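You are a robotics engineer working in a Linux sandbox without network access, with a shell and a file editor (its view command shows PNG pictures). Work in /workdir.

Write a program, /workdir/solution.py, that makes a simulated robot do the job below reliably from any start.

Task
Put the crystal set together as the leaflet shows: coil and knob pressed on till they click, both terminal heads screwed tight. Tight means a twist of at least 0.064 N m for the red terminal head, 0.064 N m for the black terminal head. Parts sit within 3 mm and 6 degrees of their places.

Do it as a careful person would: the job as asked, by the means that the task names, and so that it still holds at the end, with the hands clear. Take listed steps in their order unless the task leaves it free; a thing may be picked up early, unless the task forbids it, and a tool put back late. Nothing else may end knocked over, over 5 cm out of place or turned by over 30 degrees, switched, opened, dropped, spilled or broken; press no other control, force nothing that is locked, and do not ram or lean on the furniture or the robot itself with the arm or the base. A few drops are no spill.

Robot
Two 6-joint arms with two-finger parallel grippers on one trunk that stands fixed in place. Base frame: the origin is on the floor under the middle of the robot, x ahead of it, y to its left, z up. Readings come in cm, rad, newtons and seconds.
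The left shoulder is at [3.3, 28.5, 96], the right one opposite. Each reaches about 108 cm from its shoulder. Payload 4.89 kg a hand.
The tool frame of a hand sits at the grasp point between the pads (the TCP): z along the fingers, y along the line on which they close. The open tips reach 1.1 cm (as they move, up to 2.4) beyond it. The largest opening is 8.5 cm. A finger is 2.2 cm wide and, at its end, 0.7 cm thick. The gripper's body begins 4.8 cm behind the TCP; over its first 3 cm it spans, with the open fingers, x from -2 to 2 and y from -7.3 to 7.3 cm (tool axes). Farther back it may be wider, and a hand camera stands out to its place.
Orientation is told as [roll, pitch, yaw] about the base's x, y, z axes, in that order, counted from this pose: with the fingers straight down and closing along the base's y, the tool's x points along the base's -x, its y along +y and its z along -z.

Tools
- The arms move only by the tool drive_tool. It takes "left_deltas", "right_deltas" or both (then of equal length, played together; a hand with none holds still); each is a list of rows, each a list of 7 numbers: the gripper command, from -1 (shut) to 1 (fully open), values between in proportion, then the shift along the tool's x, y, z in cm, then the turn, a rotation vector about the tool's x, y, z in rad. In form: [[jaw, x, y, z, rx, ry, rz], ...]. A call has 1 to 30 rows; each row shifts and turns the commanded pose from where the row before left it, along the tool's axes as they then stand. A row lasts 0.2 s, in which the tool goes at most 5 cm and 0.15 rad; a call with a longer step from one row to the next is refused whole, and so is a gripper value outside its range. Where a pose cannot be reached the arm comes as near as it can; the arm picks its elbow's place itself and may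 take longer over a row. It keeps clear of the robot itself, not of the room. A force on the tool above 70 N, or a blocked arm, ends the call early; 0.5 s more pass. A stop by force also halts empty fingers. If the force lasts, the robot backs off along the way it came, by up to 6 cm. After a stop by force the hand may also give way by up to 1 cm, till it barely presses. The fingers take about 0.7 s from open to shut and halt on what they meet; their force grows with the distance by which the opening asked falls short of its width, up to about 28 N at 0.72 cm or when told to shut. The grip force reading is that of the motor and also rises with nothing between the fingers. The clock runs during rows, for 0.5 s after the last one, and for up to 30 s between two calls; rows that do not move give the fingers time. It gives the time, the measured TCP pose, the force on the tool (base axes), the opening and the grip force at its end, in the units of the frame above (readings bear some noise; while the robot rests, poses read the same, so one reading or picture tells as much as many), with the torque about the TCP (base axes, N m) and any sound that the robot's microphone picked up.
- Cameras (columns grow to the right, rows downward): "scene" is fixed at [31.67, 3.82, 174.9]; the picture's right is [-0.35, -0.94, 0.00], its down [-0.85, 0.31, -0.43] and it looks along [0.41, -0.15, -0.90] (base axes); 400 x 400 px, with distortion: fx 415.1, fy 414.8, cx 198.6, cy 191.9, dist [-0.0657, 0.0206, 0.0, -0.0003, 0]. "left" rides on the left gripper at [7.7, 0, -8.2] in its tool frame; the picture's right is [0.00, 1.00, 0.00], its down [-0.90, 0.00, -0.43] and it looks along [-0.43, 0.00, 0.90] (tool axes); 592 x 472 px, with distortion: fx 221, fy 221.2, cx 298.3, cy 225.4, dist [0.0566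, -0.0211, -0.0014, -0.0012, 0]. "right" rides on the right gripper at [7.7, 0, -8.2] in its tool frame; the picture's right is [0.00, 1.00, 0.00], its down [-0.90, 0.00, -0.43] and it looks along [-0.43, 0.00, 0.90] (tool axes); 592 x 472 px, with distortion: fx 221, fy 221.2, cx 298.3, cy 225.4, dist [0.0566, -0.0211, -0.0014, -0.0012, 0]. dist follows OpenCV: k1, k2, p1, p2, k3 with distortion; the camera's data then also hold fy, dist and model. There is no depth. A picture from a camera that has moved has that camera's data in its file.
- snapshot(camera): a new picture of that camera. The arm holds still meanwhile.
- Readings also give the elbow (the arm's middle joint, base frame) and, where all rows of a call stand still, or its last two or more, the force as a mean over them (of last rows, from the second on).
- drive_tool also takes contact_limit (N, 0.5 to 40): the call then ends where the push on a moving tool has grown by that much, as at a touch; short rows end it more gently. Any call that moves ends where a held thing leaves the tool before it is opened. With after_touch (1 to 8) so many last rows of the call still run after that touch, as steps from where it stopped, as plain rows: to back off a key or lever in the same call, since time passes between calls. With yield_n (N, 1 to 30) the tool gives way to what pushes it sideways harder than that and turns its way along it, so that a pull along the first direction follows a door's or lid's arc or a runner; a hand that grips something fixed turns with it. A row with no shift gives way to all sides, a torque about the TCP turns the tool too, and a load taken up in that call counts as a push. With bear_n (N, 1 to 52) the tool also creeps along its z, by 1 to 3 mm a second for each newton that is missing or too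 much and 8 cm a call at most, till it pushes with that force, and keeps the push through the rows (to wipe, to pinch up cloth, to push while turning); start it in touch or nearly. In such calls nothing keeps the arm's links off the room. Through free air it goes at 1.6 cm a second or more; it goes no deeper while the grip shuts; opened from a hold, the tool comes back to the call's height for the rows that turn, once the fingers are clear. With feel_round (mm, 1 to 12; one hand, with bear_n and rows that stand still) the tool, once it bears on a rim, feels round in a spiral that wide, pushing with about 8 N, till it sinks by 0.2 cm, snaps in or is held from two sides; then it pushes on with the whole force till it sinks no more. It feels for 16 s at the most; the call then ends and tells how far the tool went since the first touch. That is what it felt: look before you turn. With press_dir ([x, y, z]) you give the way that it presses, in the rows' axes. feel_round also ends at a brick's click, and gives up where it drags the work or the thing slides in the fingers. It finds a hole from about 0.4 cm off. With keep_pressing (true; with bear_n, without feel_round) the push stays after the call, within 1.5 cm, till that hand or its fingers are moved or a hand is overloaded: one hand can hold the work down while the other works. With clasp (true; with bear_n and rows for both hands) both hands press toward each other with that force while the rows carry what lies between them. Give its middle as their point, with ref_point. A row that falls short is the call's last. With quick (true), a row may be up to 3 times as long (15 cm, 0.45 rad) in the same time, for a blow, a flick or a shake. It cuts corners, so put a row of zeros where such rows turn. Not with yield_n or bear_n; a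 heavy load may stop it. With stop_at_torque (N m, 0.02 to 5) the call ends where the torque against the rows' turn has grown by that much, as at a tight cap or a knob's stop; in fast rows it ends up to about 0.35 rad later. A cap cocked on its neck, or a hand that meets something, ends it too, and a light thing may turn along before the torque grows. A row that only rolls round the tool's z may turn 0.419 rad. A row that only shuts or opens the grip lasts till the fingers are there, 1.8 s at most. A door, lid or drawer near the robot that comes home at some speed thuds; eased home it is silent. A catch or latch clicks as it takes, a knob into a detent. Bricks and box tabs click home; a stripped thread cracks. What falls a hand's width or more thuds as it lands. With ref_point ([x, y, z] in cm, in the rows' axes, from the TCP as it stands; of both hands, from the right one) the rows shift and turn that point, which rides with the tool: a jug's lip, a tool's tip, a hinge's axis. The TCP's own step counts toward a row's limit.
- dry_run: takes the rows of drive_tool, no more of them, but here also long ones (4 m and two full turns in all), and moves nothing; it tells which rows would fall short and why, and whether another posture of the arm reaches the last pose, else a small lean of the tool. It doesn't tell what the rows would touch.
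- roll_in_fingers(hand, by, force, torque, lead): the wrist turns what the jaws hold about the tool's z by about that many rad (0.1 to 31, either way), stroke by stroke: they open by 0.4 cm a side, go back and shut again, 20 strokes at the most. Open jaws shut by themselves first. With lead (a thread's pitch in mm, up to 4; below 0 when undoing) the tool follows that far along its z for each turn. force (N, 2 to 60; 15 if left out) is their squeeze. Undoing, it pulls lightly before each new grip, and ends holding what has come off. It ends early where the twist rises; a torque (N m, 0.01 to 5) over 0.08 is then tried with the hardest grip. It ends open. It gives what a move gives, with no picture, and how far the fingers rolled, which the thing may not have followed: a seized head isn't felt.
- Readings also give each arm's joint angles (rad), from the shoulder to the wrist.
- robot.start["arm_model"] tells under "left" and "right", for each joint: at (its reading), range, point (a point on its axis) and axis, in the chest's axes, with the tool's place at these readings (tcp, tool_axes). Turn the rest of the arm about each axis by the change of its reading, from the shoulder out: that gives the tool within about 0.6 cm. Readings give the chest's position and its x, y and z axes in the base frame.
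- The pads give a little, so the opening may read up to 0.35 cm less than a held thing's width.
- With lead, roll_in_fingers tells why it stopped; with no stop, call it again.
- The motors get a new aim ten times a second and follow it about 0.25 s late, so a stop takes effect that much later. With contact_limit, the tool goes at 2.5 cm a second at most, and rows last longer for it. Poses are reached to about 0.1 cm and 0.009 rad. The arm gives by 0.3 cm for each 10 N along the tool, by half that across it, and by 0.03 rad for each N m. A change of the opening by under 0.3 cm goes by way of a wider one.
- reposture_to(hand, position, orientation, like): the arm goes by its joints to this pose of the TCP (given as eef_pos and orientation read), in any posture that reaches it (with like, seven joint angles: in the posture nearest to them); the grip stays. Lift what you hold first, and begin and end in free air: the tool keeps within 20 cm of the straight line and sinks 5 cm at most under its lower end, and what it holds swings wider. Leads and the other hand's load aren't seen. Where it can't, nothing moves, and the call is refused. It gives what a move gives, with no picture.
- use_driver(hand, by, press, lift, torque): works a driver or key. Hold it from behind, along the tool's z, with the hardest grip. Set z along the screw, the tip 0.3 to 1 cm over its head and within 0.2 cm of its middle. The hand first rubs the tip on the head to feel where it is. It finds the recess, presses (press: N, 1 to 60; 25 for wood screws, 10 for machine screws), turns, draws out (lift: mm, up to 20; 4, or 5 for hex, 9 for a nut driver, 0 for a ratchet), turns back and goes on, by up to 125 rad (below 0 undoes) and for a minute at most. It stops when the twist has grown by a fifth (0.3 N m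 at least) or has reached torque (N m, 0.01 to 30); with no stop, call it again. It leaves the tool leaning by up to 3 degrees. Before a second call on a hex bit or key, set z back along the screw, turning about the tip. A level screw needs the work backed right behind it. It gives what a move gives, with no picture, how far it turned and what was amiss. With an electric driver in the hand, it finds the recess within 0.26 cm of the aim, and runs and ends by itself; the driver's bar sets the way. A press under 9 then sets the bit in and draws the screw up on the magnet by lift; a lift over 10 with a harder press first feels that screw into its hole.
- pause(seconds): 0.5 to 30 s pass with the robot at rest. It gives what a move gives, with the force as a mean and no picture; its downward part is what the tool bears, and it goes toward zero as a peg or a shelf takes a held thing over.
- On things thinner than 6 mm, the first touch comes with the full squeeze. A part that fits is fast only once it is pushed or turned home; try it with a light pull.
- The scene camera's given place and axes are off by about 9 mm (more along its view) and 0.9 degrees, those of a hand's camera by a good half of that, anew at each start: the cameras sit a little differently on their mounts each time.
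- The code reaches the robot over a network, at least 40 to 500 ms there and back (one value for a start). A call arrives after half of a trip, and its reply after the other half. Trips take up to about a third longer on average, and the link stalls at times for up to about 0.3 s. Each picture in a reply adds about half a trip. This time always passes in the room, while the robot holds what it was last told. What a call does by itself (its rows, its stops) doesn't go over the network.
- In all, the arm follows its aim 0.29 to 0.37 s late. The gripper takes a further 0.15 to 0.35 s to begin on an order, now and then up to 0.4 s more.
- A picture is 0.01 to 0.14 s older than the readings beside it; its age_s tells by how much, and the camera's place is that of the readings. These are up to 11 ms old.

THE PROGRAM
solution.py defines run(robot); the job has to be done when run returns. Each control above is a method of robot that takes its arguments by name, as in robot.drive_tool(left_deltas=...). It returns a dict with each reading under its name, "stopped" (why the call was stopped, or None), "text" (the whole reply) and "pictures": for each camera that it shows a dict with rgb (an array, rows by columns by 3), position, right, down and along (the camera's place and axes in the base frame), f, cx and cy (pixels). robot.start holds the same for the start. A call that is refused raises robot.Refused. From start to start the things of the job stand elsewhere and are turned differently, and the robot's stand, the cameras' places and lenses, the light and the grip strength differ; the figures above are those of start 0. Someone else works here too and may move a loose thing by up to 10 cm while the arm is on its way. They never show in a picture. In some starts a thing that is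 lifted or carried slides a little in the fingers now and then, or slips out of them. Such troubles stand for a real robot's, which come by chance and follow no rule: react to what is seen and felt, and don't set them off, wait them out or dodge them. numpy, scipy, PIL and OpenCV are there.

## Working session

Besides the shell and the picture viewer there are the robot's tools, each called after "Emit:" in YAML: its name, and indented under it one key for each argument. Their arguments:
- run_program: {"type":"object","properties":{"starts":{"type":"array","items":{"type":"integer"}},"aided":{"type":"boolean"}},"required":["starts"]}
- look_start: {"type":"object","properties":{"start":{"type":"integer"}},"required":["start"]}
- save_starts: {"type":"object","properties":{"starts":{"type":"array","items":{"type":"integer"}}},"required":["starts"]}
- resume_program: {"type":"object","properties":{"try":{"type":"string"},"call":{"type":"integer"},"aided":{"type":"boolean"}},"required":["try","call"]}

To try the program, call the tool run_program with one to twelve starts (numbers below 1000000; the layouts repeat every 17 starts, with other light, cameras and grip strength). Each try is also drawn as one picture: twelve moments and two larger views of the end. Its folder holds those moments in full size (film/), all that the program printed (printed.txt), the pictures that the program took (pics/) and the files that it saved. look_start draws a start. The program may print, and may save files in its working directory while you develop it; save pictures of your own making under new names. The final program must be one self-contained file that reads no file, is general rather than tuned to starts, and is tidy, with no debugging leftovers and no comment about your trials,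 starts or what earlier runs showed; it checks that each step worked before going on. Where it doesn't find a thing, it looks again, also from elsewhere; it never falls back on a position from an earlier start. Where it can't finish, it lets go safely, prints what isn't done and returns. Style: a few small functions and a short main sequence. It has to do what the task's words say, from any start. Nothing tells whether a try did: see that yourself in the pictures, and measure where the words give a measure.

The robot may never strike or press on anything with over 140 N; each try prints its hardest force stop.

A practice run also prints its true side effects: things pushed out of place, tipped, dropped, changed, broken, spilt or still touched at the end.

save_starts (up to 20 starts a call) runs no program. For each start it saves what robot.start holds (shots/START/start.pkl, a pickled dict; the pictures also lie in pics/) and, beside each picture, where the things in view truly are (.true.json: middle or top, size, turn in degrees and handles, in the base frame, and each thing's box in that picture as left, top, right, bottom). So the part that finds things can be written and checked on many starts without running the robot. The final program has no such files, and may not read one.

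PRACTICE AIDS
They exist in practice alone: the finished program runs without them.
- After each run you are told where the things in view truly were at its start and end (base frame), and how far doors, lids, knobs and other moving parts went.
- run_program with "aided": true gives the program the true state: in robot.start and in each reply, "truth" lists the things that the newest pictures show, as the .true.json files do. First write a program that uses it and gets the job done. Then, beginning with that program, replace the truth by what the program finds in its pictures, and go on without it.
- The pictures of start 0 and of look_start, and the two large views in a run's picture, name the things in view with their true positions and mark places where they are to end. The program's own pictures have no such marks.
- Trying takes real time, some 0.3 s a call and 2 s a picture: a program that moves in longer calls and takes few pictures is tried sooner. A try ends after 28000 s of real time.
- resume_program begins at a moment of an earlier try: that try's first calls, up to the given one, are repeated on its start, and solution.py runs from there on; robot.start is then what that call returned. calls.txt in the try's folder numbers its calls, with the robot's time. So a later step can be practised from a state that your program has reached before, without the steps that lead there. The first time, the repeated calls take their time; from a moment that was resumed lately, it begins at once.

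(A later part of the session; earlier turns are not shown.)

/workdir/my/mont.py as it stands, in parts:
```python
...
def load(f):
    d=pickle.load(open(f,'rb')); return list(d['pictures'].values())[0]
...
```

View /workdir/my/v.png

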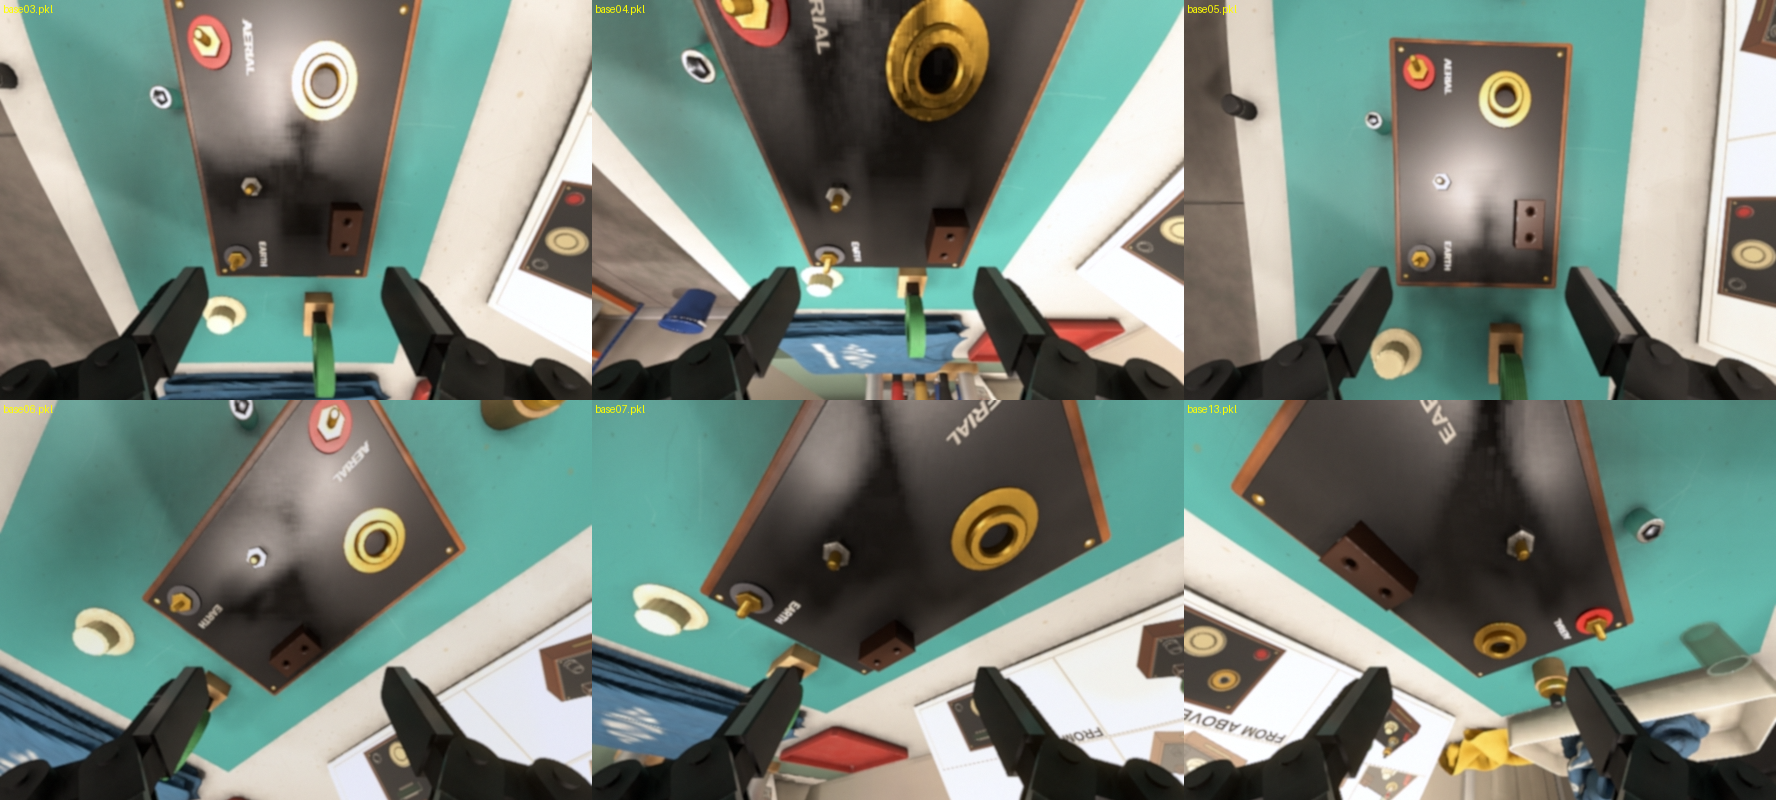

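View /workdir/my/v2.png

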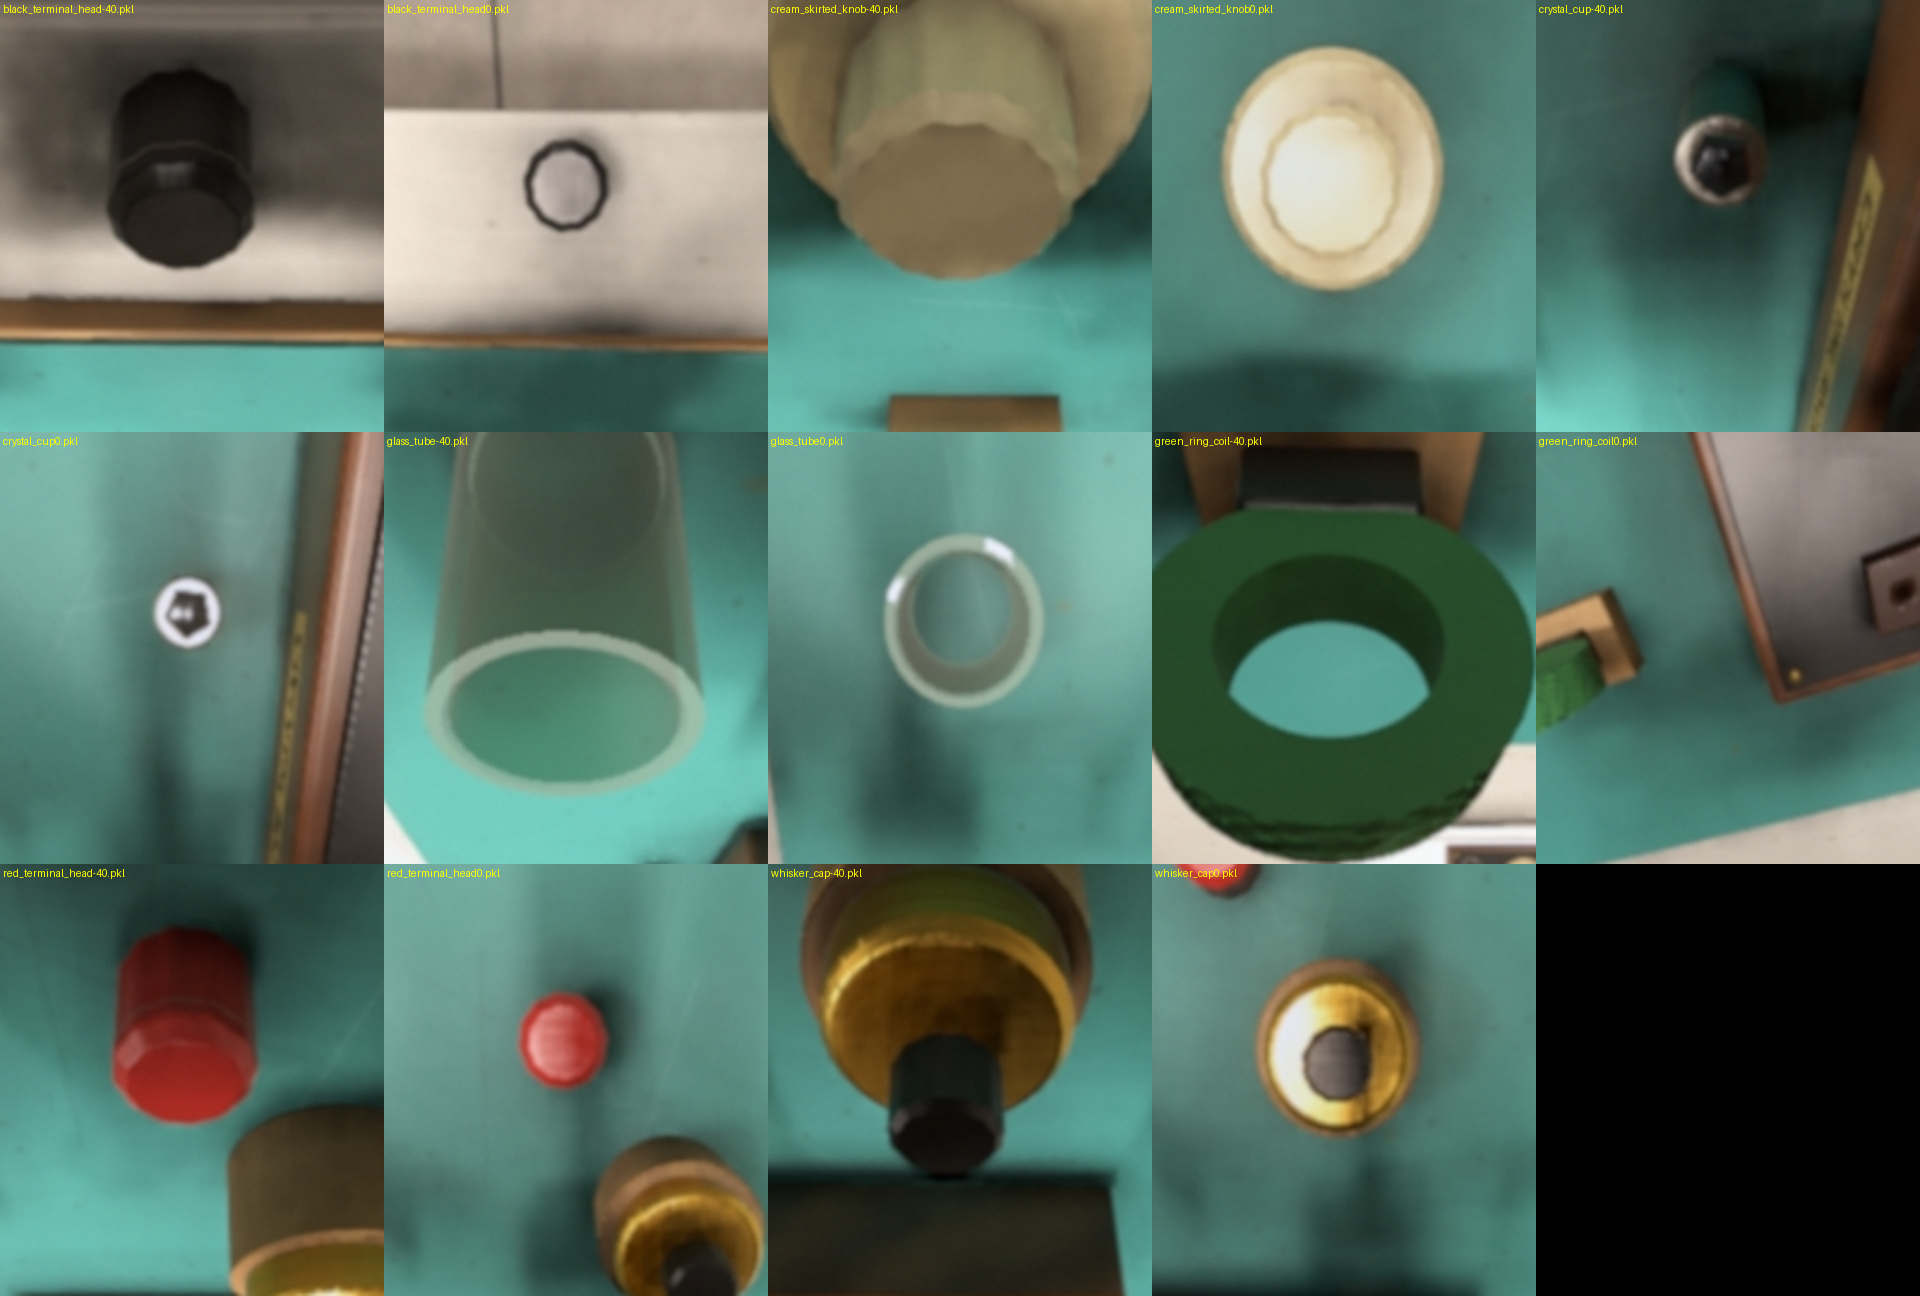

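```bash
cd /workdir; cat > my/vis0.py <<'EOF'
import numpy as np, cv2, pickle
from scipy.spatial.transform import Rotation as Rot
def Rz(a): return Rot.from_euler('z',a).as_matrix()
class V:
    def __init__(s,f):
        d=pickle.load(open(f,'rb')); s.d=d; s.cam,p=list(d['pictures'].items())[0]; s.p=p
        s.rgb=p['rgb']; s.pos=np.array(p['position']); A=np.array([p['right'],p['down'],p['along']]).T
        u,_,vt=np.linalg.svd(A); s.A=u@vt
    def pose(s,cal):
        return s.pos+s.A@cal[:3], s.A@Rot.from_rotvec(cal[3:6]).as_matrix()
    def proj(s,P,cal=np.zeros(6)):
        c,A=s.pose(cal); q=(P-c)@A; p=s.p
        x=q[...,0]/q[...,2]; y=q[...,1]/q[...,2]; r2=x*x+y*y
        k1,k2,p1,p2,k3=p['dist']; df=dcx=dcy=0
        if len(cal)>6: df,dcx,dcy=cal[6:9]; k1=k1+cal[9]; k2=k2+cal[10]
        g=1+k1*r2+k2*r2*r2
        xd=x*g+2*p1*x*y+p2*(r2+2*x*x); yd=y*g+p1*(r2+2*y*y)+2*p2*x*y
        return np.stack([(p['f']+df)*xd+p['cx']+dcx,(p['fy']+df)*yd+p['cy']+dcy],-1)
    def ortho(s,c,yaw,z,half,res,cal=np.zeros(6)):
        xs=np.arange(-half[0],half[0],res); ys=np.arange(half[1],-half[1],-res)
        X,Y=np.meshgrid(xs,ys); P=np.stack([X,Y,0*X],-1)@Rz(yaw).T+[c[0],c[1],z]
        uv=s.proj(P,cal).astype(np.float32)
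        return cv2.remap(s.rgb,uv[...,0],uv[...,1],cv2.INTER_CUBIC)
EOF
python3 -c "
import sys; sys.path.insert(0,'my')
from vis0 import *
ims=[V(f'runs/005_start8/base{k:02d}.pkl').ortho([79.1,.4],np.radians(-46),79.1,(11,8),0.04) for k in [2,5,8,11,14,3,0,6,12]]
W=np.vstack([np.hstack(ims[i:i+3]) for i in (0,3,6)])
cv2.imwrite('my/v.png',W[...,::-1])
"; grep ^move runs/005_start8/printed.txt | head -30
```

```text
move left [ 40  50 110] err [-0.01 -0.09  0.04] [-0.002 -0.003 -0.   ] F [0.2, -0.3, -0.1] gap 8.51 t 2.2 []
move right [78.5  -3.01 92.  ] err [ 0.09 -0.04 -0.04] [0.002 0.002 0.002] F [0.1, -0.3, -0.1] gap 8.54 t 5.7 []
move right [78.5  -3.01 87.61] err [-0.01 -0.07  0.04] [-0.    -0.002  0.001] F [0.3, 0.5, 0.4] gap 8.54 t 8.2 []
move right [78.75 -1.59 85.74] err [0.04 0.02 0.03] [-0.003 -0.003 -0.   ] F [0.4, -0.3, 0.2] gap 8.54 t 11.2 []
move right [78.8  -1.57 92.  ] err [-0.03  0.14 -0.01] [ 0.002 -0.    -0.   ] F [1.0, 0.4, 0.4] gap 8.54 t 13.8 []
move right [77.99 -5.91 92.  ] err [-0.14 -0.06  0.11] [-0.007  0.002 -0.001] F [-0.3, 1.1, 0.1] gap 8.54 t 15.6 []
move right [77.99 -5.91 87.94] err [-0.06  0.03 -0.15] [ 0.004  0.003 -0.   ] F [0.0, -0.6, -0.2] gap 8.54 t 18.0 []
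move right [77.93 -5.88 92.  ] err [-0.02 -0.11  0.05] [0. 0. 0.] F [-0.2, -0.5, -0.2] gap 8.54 t 20.5 []
move right [81.55 -2.05 92.  ] err [0.08 0.16 0.12] [0.001 0.001 0.003] F [-0.1, 0.4, 0.7] gap 8.54 t 22.9 []
move right [81.55 -2.05 87.61] err [0.19 0.06 0.06] [ 0.001 -0.001 -0.004] F [-0.4, -0.5, 0.1] gap 8.54 t 25.4 []
move right [80.53 -1.03 85.74] err [-0.05 -0.01 -0.  ] [ 0.001  0.005 -0.005] F [0.1, -0.3, -0.6] gap 8.54 t 28.6 []
move right [80.5  -1.04 92.  ] err [ 0.04 -0.22 -0.07] [0. 0. 0.] F [-0.2, 1.0, -0.6] gap 8.54 t 31.1 []
move right [83.63 -4.13 92.  ] err [-0.03  0.08  0.1 ] [-0.001 -0.003  0.005] F [0.7, 1.0, 0.2] gap 8.54 t 33.1 []
move right [83.63 -4.13 87.94] err [ 0.05  0.07 -0.07] [-0.    -0.003  0.005] F [0.1, 0.0, -0.5] gap 8.54 t 35.5 []
move right [83.67 -4.06 92.  ] err [-0.07 -0.02 -0.19] [-0.001 -0.001  0.   ] F [-0.3, -0.4, -0.6] gap 8.54 t 37.8 []
move right [82.56  0.4  92.  ] err [-0.14  0.04  0.09] [ 0.002  0.007 -0.003] F [0.4, -0.3, -0.9] gap 8.54 t 40.0 []
move right [82.56  0.4  87.61] err [-0.23  0.01  0.01] [-0.006 -0.004 -0.005] F [0.2, 0.2, 0.0] gap 8.54 t 42.5 []
move right [81.12  0.4  85.74] err [ 0.26 -0.02  0.12] [0.008 0.003 0.004] F [-0.1, 0.1, -0.1] gap 8.54 t 45.5 []
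move right [81.39  0.38 92.  ] err [-0.11 -0.12 -0.05] [0. 0. 0.] F [0.3, 0.0, -0.4] gap 8.54 t 48.1 []
move right [85.51  0.4  92.  ] err [-1.69 -0.02 -0.09] [ 0.004 -0.283  0.001] F [-0.3, -0.8, 0.4] gap 8.54 t 49.7 []
move right [85.51  0.4  87.94] err [-1.7  -0.01  3.88] [ 0.004 -0.283  0.001] F [0.6, -0.3, 0.2] gap 8.54 t 50.7 []
move right [83.81  0.39 92.  ] err [-0.11 -0.04 -0.12] [-0.001  0.002  0.   ] F [-0.8, -0.6, 0.4] gap 8.54 t 53.0 []
move right [81.55  2.85 92.  ] err [0.05 0.09 0.  ] [-0.002 -0.002  0.001] F [0.7, -0.3, -0.1] gap 8.54 t 55.0 []
move right [81.55  2.85 87.61] err [-0.16  0.   -0.02] [ 0.004  0.006 -0.001] F [0.4, -0.3, 0.7] gap 8.54 t 57.5 []
move right [80.53  1.83 85.74] err [-0.   -0.02  0.13] [-0.005 -0.002 -0.   ] F [-0.5, -0.1, 0.5] gap 8.54 t 60.5 []
move right [80.53  1.82 92.  ] err [0.04 0.   0.15] [-0.001  0.001 -0.   ] F [-0.3, -0.3, -0.5] gap 8.54 t 63.1 []
move right [83.63  4.93 92.  ] err [-1.27 -1.35  0.02] [ 0.211 -0.213  0.002] F [-0.1, -0.4, -0.3] gap 8.54 t 64.7 []
move right [83.63  4.93 87.94] err [-1.31 -1.41  3.93] [ 0.209 -0.212  0.   ] F [0.3, 0.0, 0.5] gap 8.54 t 65.6 []
move right [82.32  3.52 92.  ] err [-0.01  0.02  0.  ] [0. 0. 0.] F [0.2, 0.0, 0.3] gap 8.54 t 67.9 []
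move right [78.5   3.81 92.  ] err [-0.02 -0.03  0.  ] [-0.001  0.003 -0.001] F [-0.6, -0.1, 0.7] gap 8.54 t 70.1 []
```

View /workdir/my/v.png

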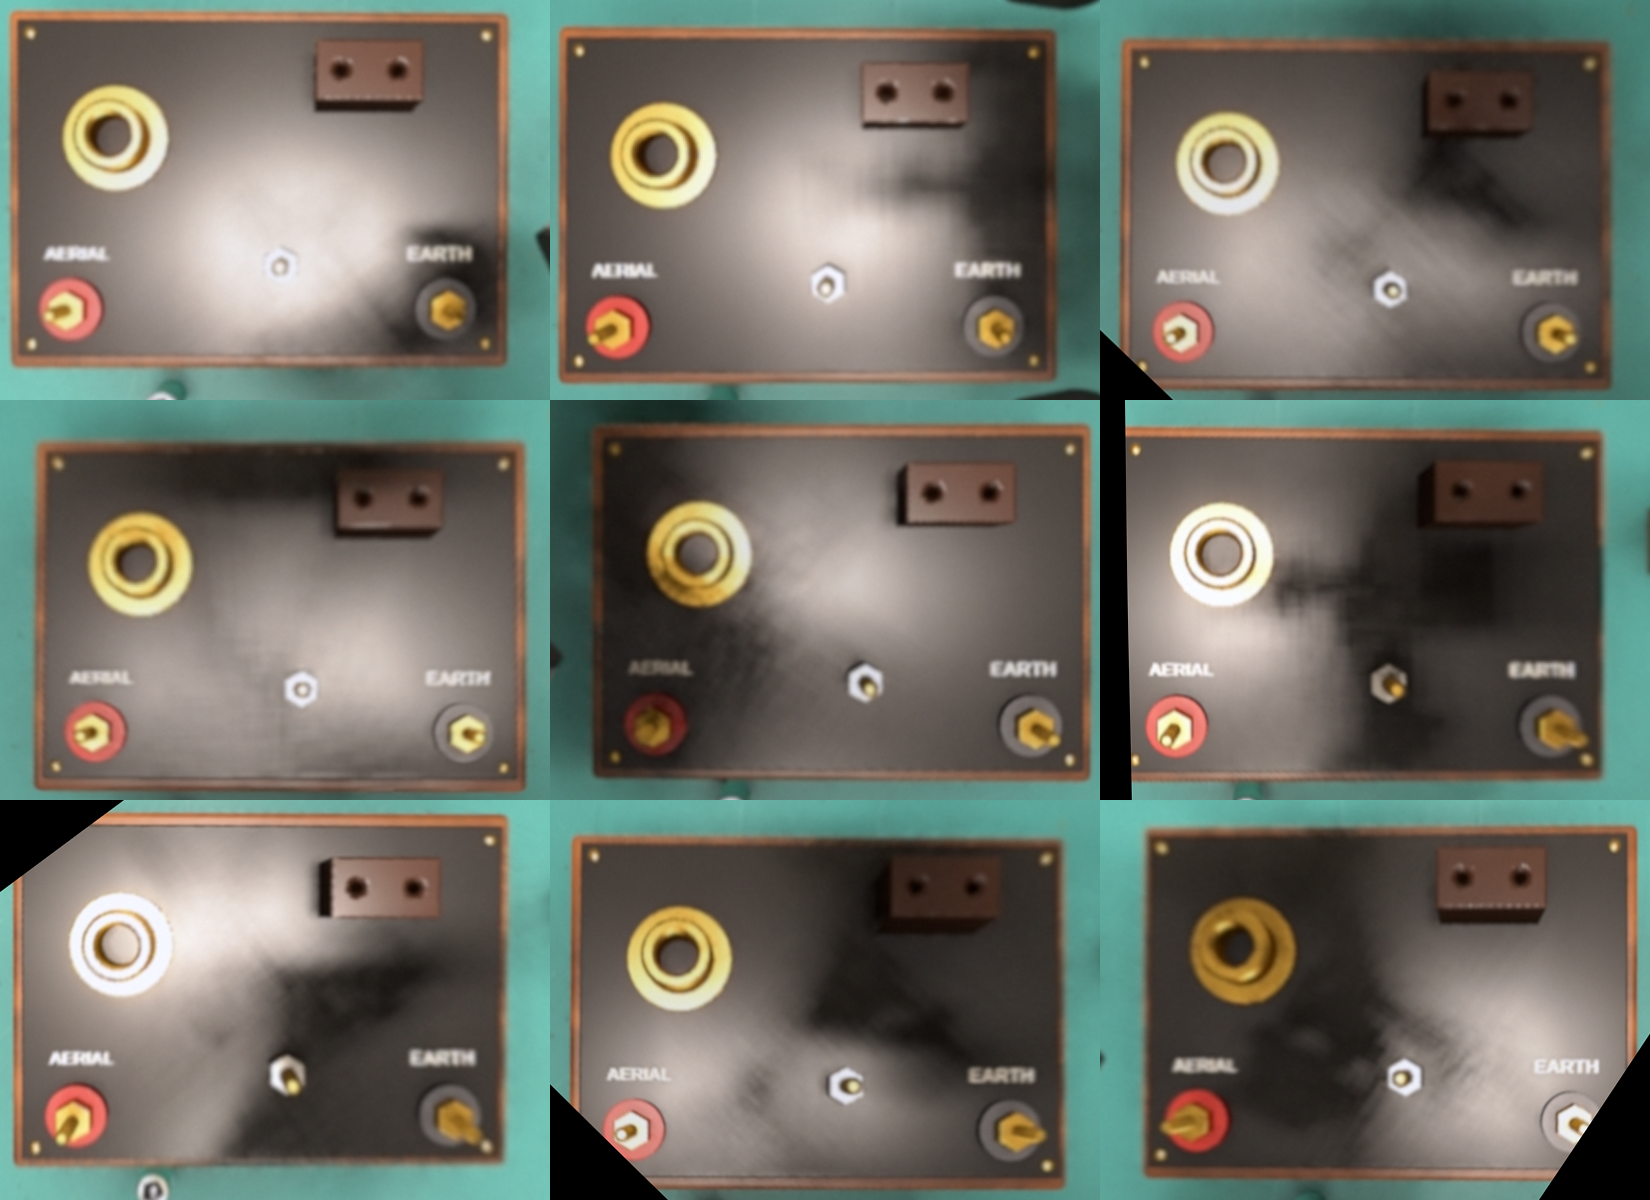

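```bash
cd /workdir; cat > my/ba0.py <<'EOF'
import sys; sys.path.insert(0,'my')
from vis0 import *
from scipy.optimize import least_squares
from scipy.ndimage import map_coordinates
obs={2:[(115,137),(70,310),(446,310)],5:[(113,155),(67,328),(445,327)],8:[(127,163),(83,333),(452,333)],11:[(140,164),(95,332),(463,332)],14:[(150,154),(105,325),(481,326)],3:[(122,154),(77,326),(451,327)],0:[(120,144),(76,316),(450,317)],6:[(130,158),(84,328),(459,330)],12:[(142,151),(97,321),(473,323)]}
Vs={k:V(f'runs/005_start8/base{k:02d}.pkl') for k in range(15)}
def w(px): return np.array([-11+px[0]*.04,8-px[1]*.04,0])@Rz(np.radians(-46)).T+[79.1,.4,79.1]
uv={k:Vs[k].proj(np.array([w(p) for p in o])) for k,o in obs.items()}
def f(x): return np.concatenate([(Vs[k].proj(x[6:].reshape(3,3),x[:6])-uv[k]).ravel() for k in uv]+[x[:3]/.5*.5,x[3:6]/.01*.5])
r=least_squares(f,np.r_[np.zeros(6),np.array([w(p) for p in obs[8]]).ravel()])
print(r.x[:6],np.std(r.fun)); print((r.x[6:].reshape(3,3)-[79.1,.4,75.1])@Rz(np.radians(-46)))
cal=r.x[:6]; np.save('my/cal8.npy',cal)
ims=[Vs[k].ortho([79.1,.4],np.radians(-46),79.5,(10.5,7.5),0.025,cal) for k in [5,14,4,13]]
W=np.vstack([np.hstack(ims[i:i+2]) for i in (0,2)])
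cv2.imwrite('my/v.png',W[...,::-1])
EOF
python3 my/ba0.py
```

```text
[ 0.08522167  0.22366573  0.74393922 -0.01068522  0.0083164  -0.00746631] 0.41384487275085896
[[-5.29341166  1.83765139  4.86656974]
 [-6.8359029  -4.43131873  4.96359276]
 [ 6.8785382  -4.36956987  4.85301298]]
```

View /workdir/my/v.png

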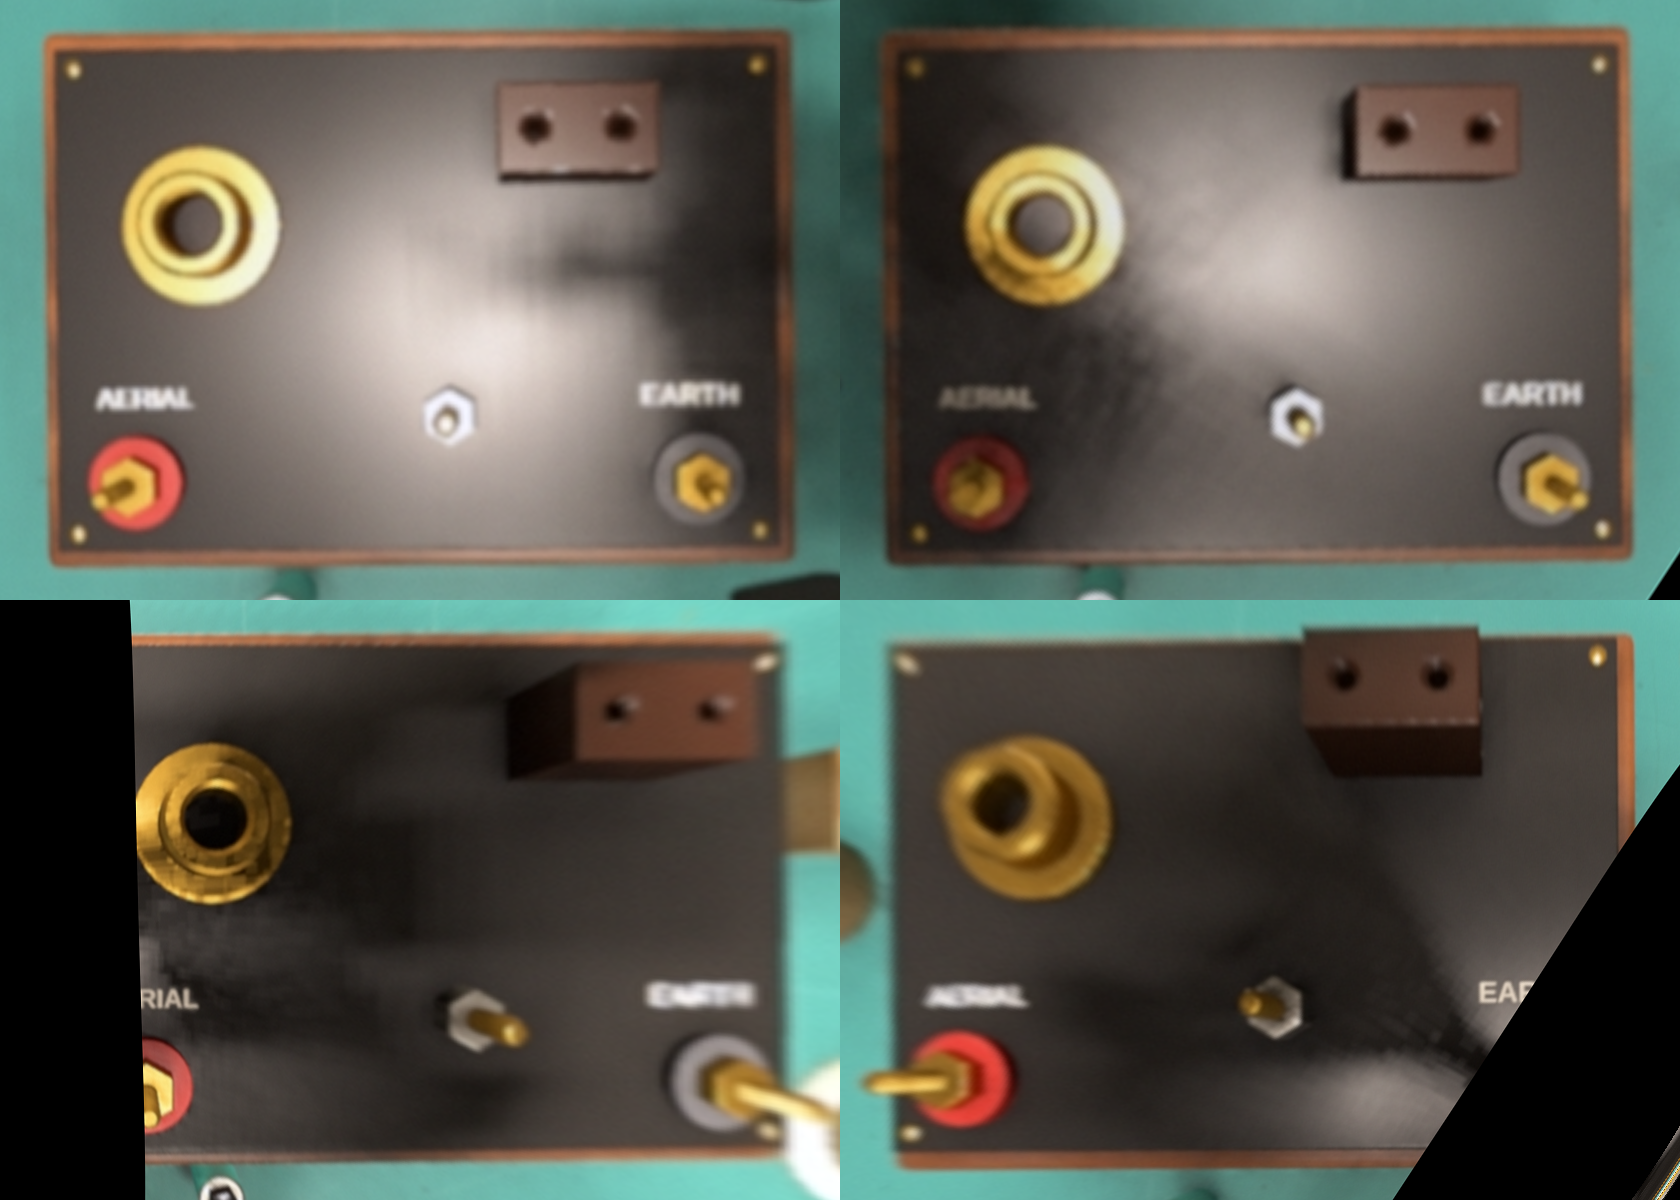

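```bash
cd /workdir; cat > my/ba1.py <<'EOF'
import sys; sys.path.insert(0,'my')
from vis0 import *
from scipy.optimize import least_squares
Vs=[V(f'runs/005_start8/base{k:02d}.pkl') for k in range(15)]
for v in Vs:
    v.im=cv2.GaussianBlur(v.rgb.astype(np.float32),(0,0),0.5)
    m=np.ones((472,592),np.uint8); cv2.fillPoly(m,[np.array([[0,340],[130,320],[180,262],[215,262],[215,310],[170,380],[420,380],[378,310],[378,262],[410,262],[460,320],[592,340],[592,472],[0,472]])],0); m[:3]=0;m[:,:3]=0;m[:,-3:]=0; v.mask=m
G=dict(yaw=-46.,x=79.1,y=.4,ow=9.5,oh=6.8,oz=79.0,pw=9.1,ph=6.4,pz=79.3,sx=-5.5,sy=1.9,sr=2.0,sz=79.5,br=1.25,bz=80.2,hr=.75,hz=80.2,
  rx=-7.1,ry=-4.6,rr=1.2,rz=79.5,ex=7.1,ey=-4.6,kx=.8,ky=-2.9,kr=.62,kz=79.6,cx=3.75,cy=4.0,cw=1.9,ch=1.1,cz=80.6,hx=1.0,qr=.4,qz=80.6)
keys=list(G)
def circ(x,y,z,r,n):
    a=np.arange(n)*2*np.pi/n; return np.c_[x+r*np.cos(a),y+r*np.sin(a),z+0*a],np.c_[-np.sin(a),np.cos(a),0*a]
def rect(x,y,z,w,h,d=.5):
    P=[];T=[]
    for s in(-1,1):
        for t in np.linspace(-.88,.88,NW(w)): P.append([x+t*w,y+s*h,z]);T.append([1,0,0])
        for t in np.linspace(-.88,.88,NW(w)): P.append([x+s*w,y+t*h,z]);T.append([0,1,0])
    return np.array(P),np.array(T,float)
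NW=lambda w: 24 if w>5 else 6
def model(g):
    E=[rect(0,0,g['oz'],g['ow'],g['oh']),rect(0,0,g['pz'],g['pw'],g['ph']),circ(g['sx'],g['sy'],g['sz'],g['sr'],40),circ(g['sx'],g['sy'],g['bz'],g['br'],24),circ(g['sx'],g['sy'],g['hz'],g['hr'],16),
       circ(g['rx'],g['ry'],g['rz'],g['rr'],24),circ(g['ex'],g['ey'],g['rz'],g['rr'],24),circ(g['kx'],g['ky'],g['kz'],g['kr'],18),rect(g['cx'],g['cy'],g['cz'],g['cw'],g['ch']),circ(g['cx']-g['hx'],g['cy'],g['qz'],g['qr'],10),circ(g['cx']+g['hx'],g['cy'],g['qz'],g['qr'],10)]
    R=Rz(np.radians(g['yaw']))
    return np.vstack([e[0] for e in E])@R.T+[g['x'],g['y'],0],np.vstack([e[1] for e in E])@R.T,np.concatenate([[i]*len(e[0]) for i,e in enumerate(E)])
def search(v,P,T,cal,W):
    uv=v.proj(P,cal); t=v.proj(P+.01*T,cal)-uv; t/=np.linalg.norm(t,axis=1)[:,None]; n=np.c_[t[:,1],-t[:,0]]
    s=np.arange(-W-1,W+1.01,.25); q=(uv[:,None]+s[None,:,None]*n[:,None]).astype(np.float32)
    prof=cv2.remap(v.im,q[...,0],q[...,1],cv2.INTER_CUBIC)
    g=np.linalg.norm(prof[:,4:]-prof[:,:-4],axis=2); s=s[2:-2]
    pk=np.zeros_like(g); pk[:,1:-1]=g[:,1:-1]*(g[:,1:-1]>=g[:,2:])*(g[:,1:-1]>=g[:,:-2])
    i=np.argmax(pk*np.exp(-.5*(s/W*1.5)**2),1).clip(1,len(s)-2); r=np.arange(len(i))
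    a,b,c=g[r,i-1],g[r,i],g[r,i+1]; d=s[i]+.25*.5*(a-c)/np.minimum(a-2*b+c,-1e-6)
    ok=(pk[r,i]>8)&(uv[:,0]>0)&(uv[:,0]<591)&(uv[:,1]>0)&(uv[:,1]<471)&((P-v.pos)@v.A[:,2]>2)
    ok[ok]=v.mask[uv[ok,1].astype(int),uv[ok,0].astype(int)]>0
    return uv+d[:,None]*n,n,ok
NC=int(sys.argv[1]) if len(sys.argv)>1 else 6
x=np.r_[np.load('my/cal8.npy'),np.zeros(NC-6),[G[k] for k in keys]]; x0=x.copy()
for W in [5,4,3,3,2,2,1.5,1.5]:
    P,T,ids=model(dict(zip(keys,x[NC:])))
    O=[search(v,P,T,x[:NC],W) for v in Vs]
    def f(x):
        P,T,_=model(dict(zip(keys,x[NC:])))
        return np.concatenate([((v.proj(P[ok],x[:NC])-m[ok])*n[ok]).sum(1) for v,(m,n,ok) in zip(Vs,O)]+[(x-x0)*.1])
    r=least_squares(f,x,loss='cauchy',f_scale=W/5,max_nfev=15,x_scale='jac'); x=r.x
    print(W,np.median(np.abs(r.fun)),np.round(x[:NC],4))
g=dict(zip(keys,np.round(x[NC:],3))); print({k:float(v) for k,v in g.items()})
np.save('my/cal8b.npy',x[:NC])
P,T,ids=model(g); ims=[]
for v,(m,n,ok) in zip(Vs,O):
    e=((v.proj(P[ok],x[:NC])-m[ok])*n[ok]).sum(1); A=n[ok]; w=np.abs(e)<1
    print(np.round(np.linalg.lstsq(A[w],e[w],rcond=None)[0],2),round(np.median(abs(e)),2),end=' | ')
for k in [5,4,13,3]:
    v=Vs[k]; im=cv2.resize(v.rgb,None,fx=3,fy=3,interpolation=cv2.INTER_CUBIC)
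    for u in v.proj(P,x[:NC]):
        if abs(u).max()<2000: cv2.circle(im,tuple(int(round(a)) for a in (u+.5)*3-.5),1,(255,0,255),-1)
    ims.append(im[:880,450:1300])
cv2.imwrite('my/v.png',np.vstack([np.hstack(ims[:2]),np.hstack(ims[2:])])[...,::-1])
EOF
python3 my/ba1.py 11 | tail -4; echo; python3 my/ba1.py 6
```

```text
1.5 0.24297117468464868 [ 0.0754  0.1624  0.8978 -0.0142  0.0076 -0.0062 -0.2552 -0.2888  0.3522
 -0.0014 -0.0015]
{'yaw': -45.657, 'x': 79.102, 'y': 0.47, 'ow': 9.468, 'oh': 6.766, 'oz': 79.122, 'pw': 8.906, 'ph': 6.206, 'pz': 79.625, 'sx': -5.193, 'sy': 1.806, 'sr': 1.889, 'sz': 79.928, 'br': 1.131, 'bz': 80.568, 'hr': 0.816, 'hz': 80.627, 'rx': -6.814, 'ry': -4.401, 'rr': 1.097, 'rz': 79.988, 'ex': 6.812, 'ey': -4.396, 'kx': 0.791, 'ky': -2.802, 'kr': 0.616, 'kz': 80.245, 'cx': 3.759, 'cy': 3.777, 'cw': 1.764, 'ch': 0.981, 'cz': 81.387, 'hx': 0.954, 'qr': 0.229, 'qz': 81.367}
[-0.    0.19] 0.29 | [ 0.   -0.08] 0.25 | [ 0.07 -0.01] 0.17 | [-0.01  0.1 ] 0.27 | [-0.14  0.12] 0.31 | [ 0.05 -0.04] 0.19 | [ 0.01 -0.04] 0.23 | [0.13 0.03] 0.27 | [-0.21 -0.1 ] 0.25 | [ 0.14 -0.03] 0.21 | [ 0.17 -0.16] 0.4 | [-0.05  0.15] 0.21 | [-0.17  0.07] 0.27 | [-0.11 -0.11] 0.34 | [ 0.14 -0.07] 0.19 | 
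5 0.41503984441305064 [ 0.0746  0.2121  0.8079 -0.0108  0.0089 -0.0071]
4 0.3209318032513497 [ 0.0838  0.181   0.8413 -0.0121  0.0085 -0.0073]
3 0.2722010906075383 [ 0.0805  0.1736  0.8586 -0.0122  0.0086 -0.0071]
3 0.26746350328479823 [ 0.079   0.1697  0.8603 -0.0124  0.0086 -0.0069]
2 0.2541147562972063 [ 0.0782  0.1732  0.8584 -0.0123  0.0088 -0.0073]
2 0.2521491523024324 [ 0.0801  0.1729  0.8566 -0.0123  0.0087 -0.0075]
1.5 0.2485258798323854 [ 0.0798  0.172   0.8549 -0.0124  0.0088 -0.0076]
1.5 0.24748836674251112 [ 0.0795  0.173   0.857  -0.0123  0.0088 -0.0077]
{'yaw': -45.549, 'x': 79.102, 'y': 0.469, 'ow': 9.471, 'oh': 6.773, 'oz': 79.129, 'pw': 8.911, 'ph': 6.213, 'pz': 79.63, 'sx': -5.201, 'sy': 1.811, 'sr': 1.893, 'sz': 79.927, 'br': 1.133, 'bz': 80.569, 'hr': 0.817, 'hz': 80.631, 'rx': -6.82, 'ry': -4.404, 'rr': 1.096, 'rz': 79.996, 'ex': 6.815, 'ey': -4.399, 'kx': 0.79, 'ky': -2.808, 'kr': 0.618, 'kz': 80.269, 'cx': 3.761, 'cy': 3.778, 'cw': 1.766, 'ch': 0.984, 'cz': 81.404, 'hx': 0.948, 'qr': 0.233, 'qz': 81.382}
[0.01 0.21] 0.3 | [-0.01 -0.05] 0.26 | [ 0.08 -0.03] 0.17 | [-0.01  0.11] 0.28 | [-0.17  0.13] 0.3 | [ 0.08 -0.04] 0.19 | [-0.02 -0.02] 0.24 | [0.15 0.07] 0.3 | [-0.2  -0.09] 0.25 | [ 0.13 -0.03] 0.22 | [ 0.11 -0.16] 0.39 | [0.01 0.15] 0.21 | [-0.15  0.08] 0.3 | [-0.15 -0.14] 0.4 | [ 0.14 -0.08] 0.2 | 
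```

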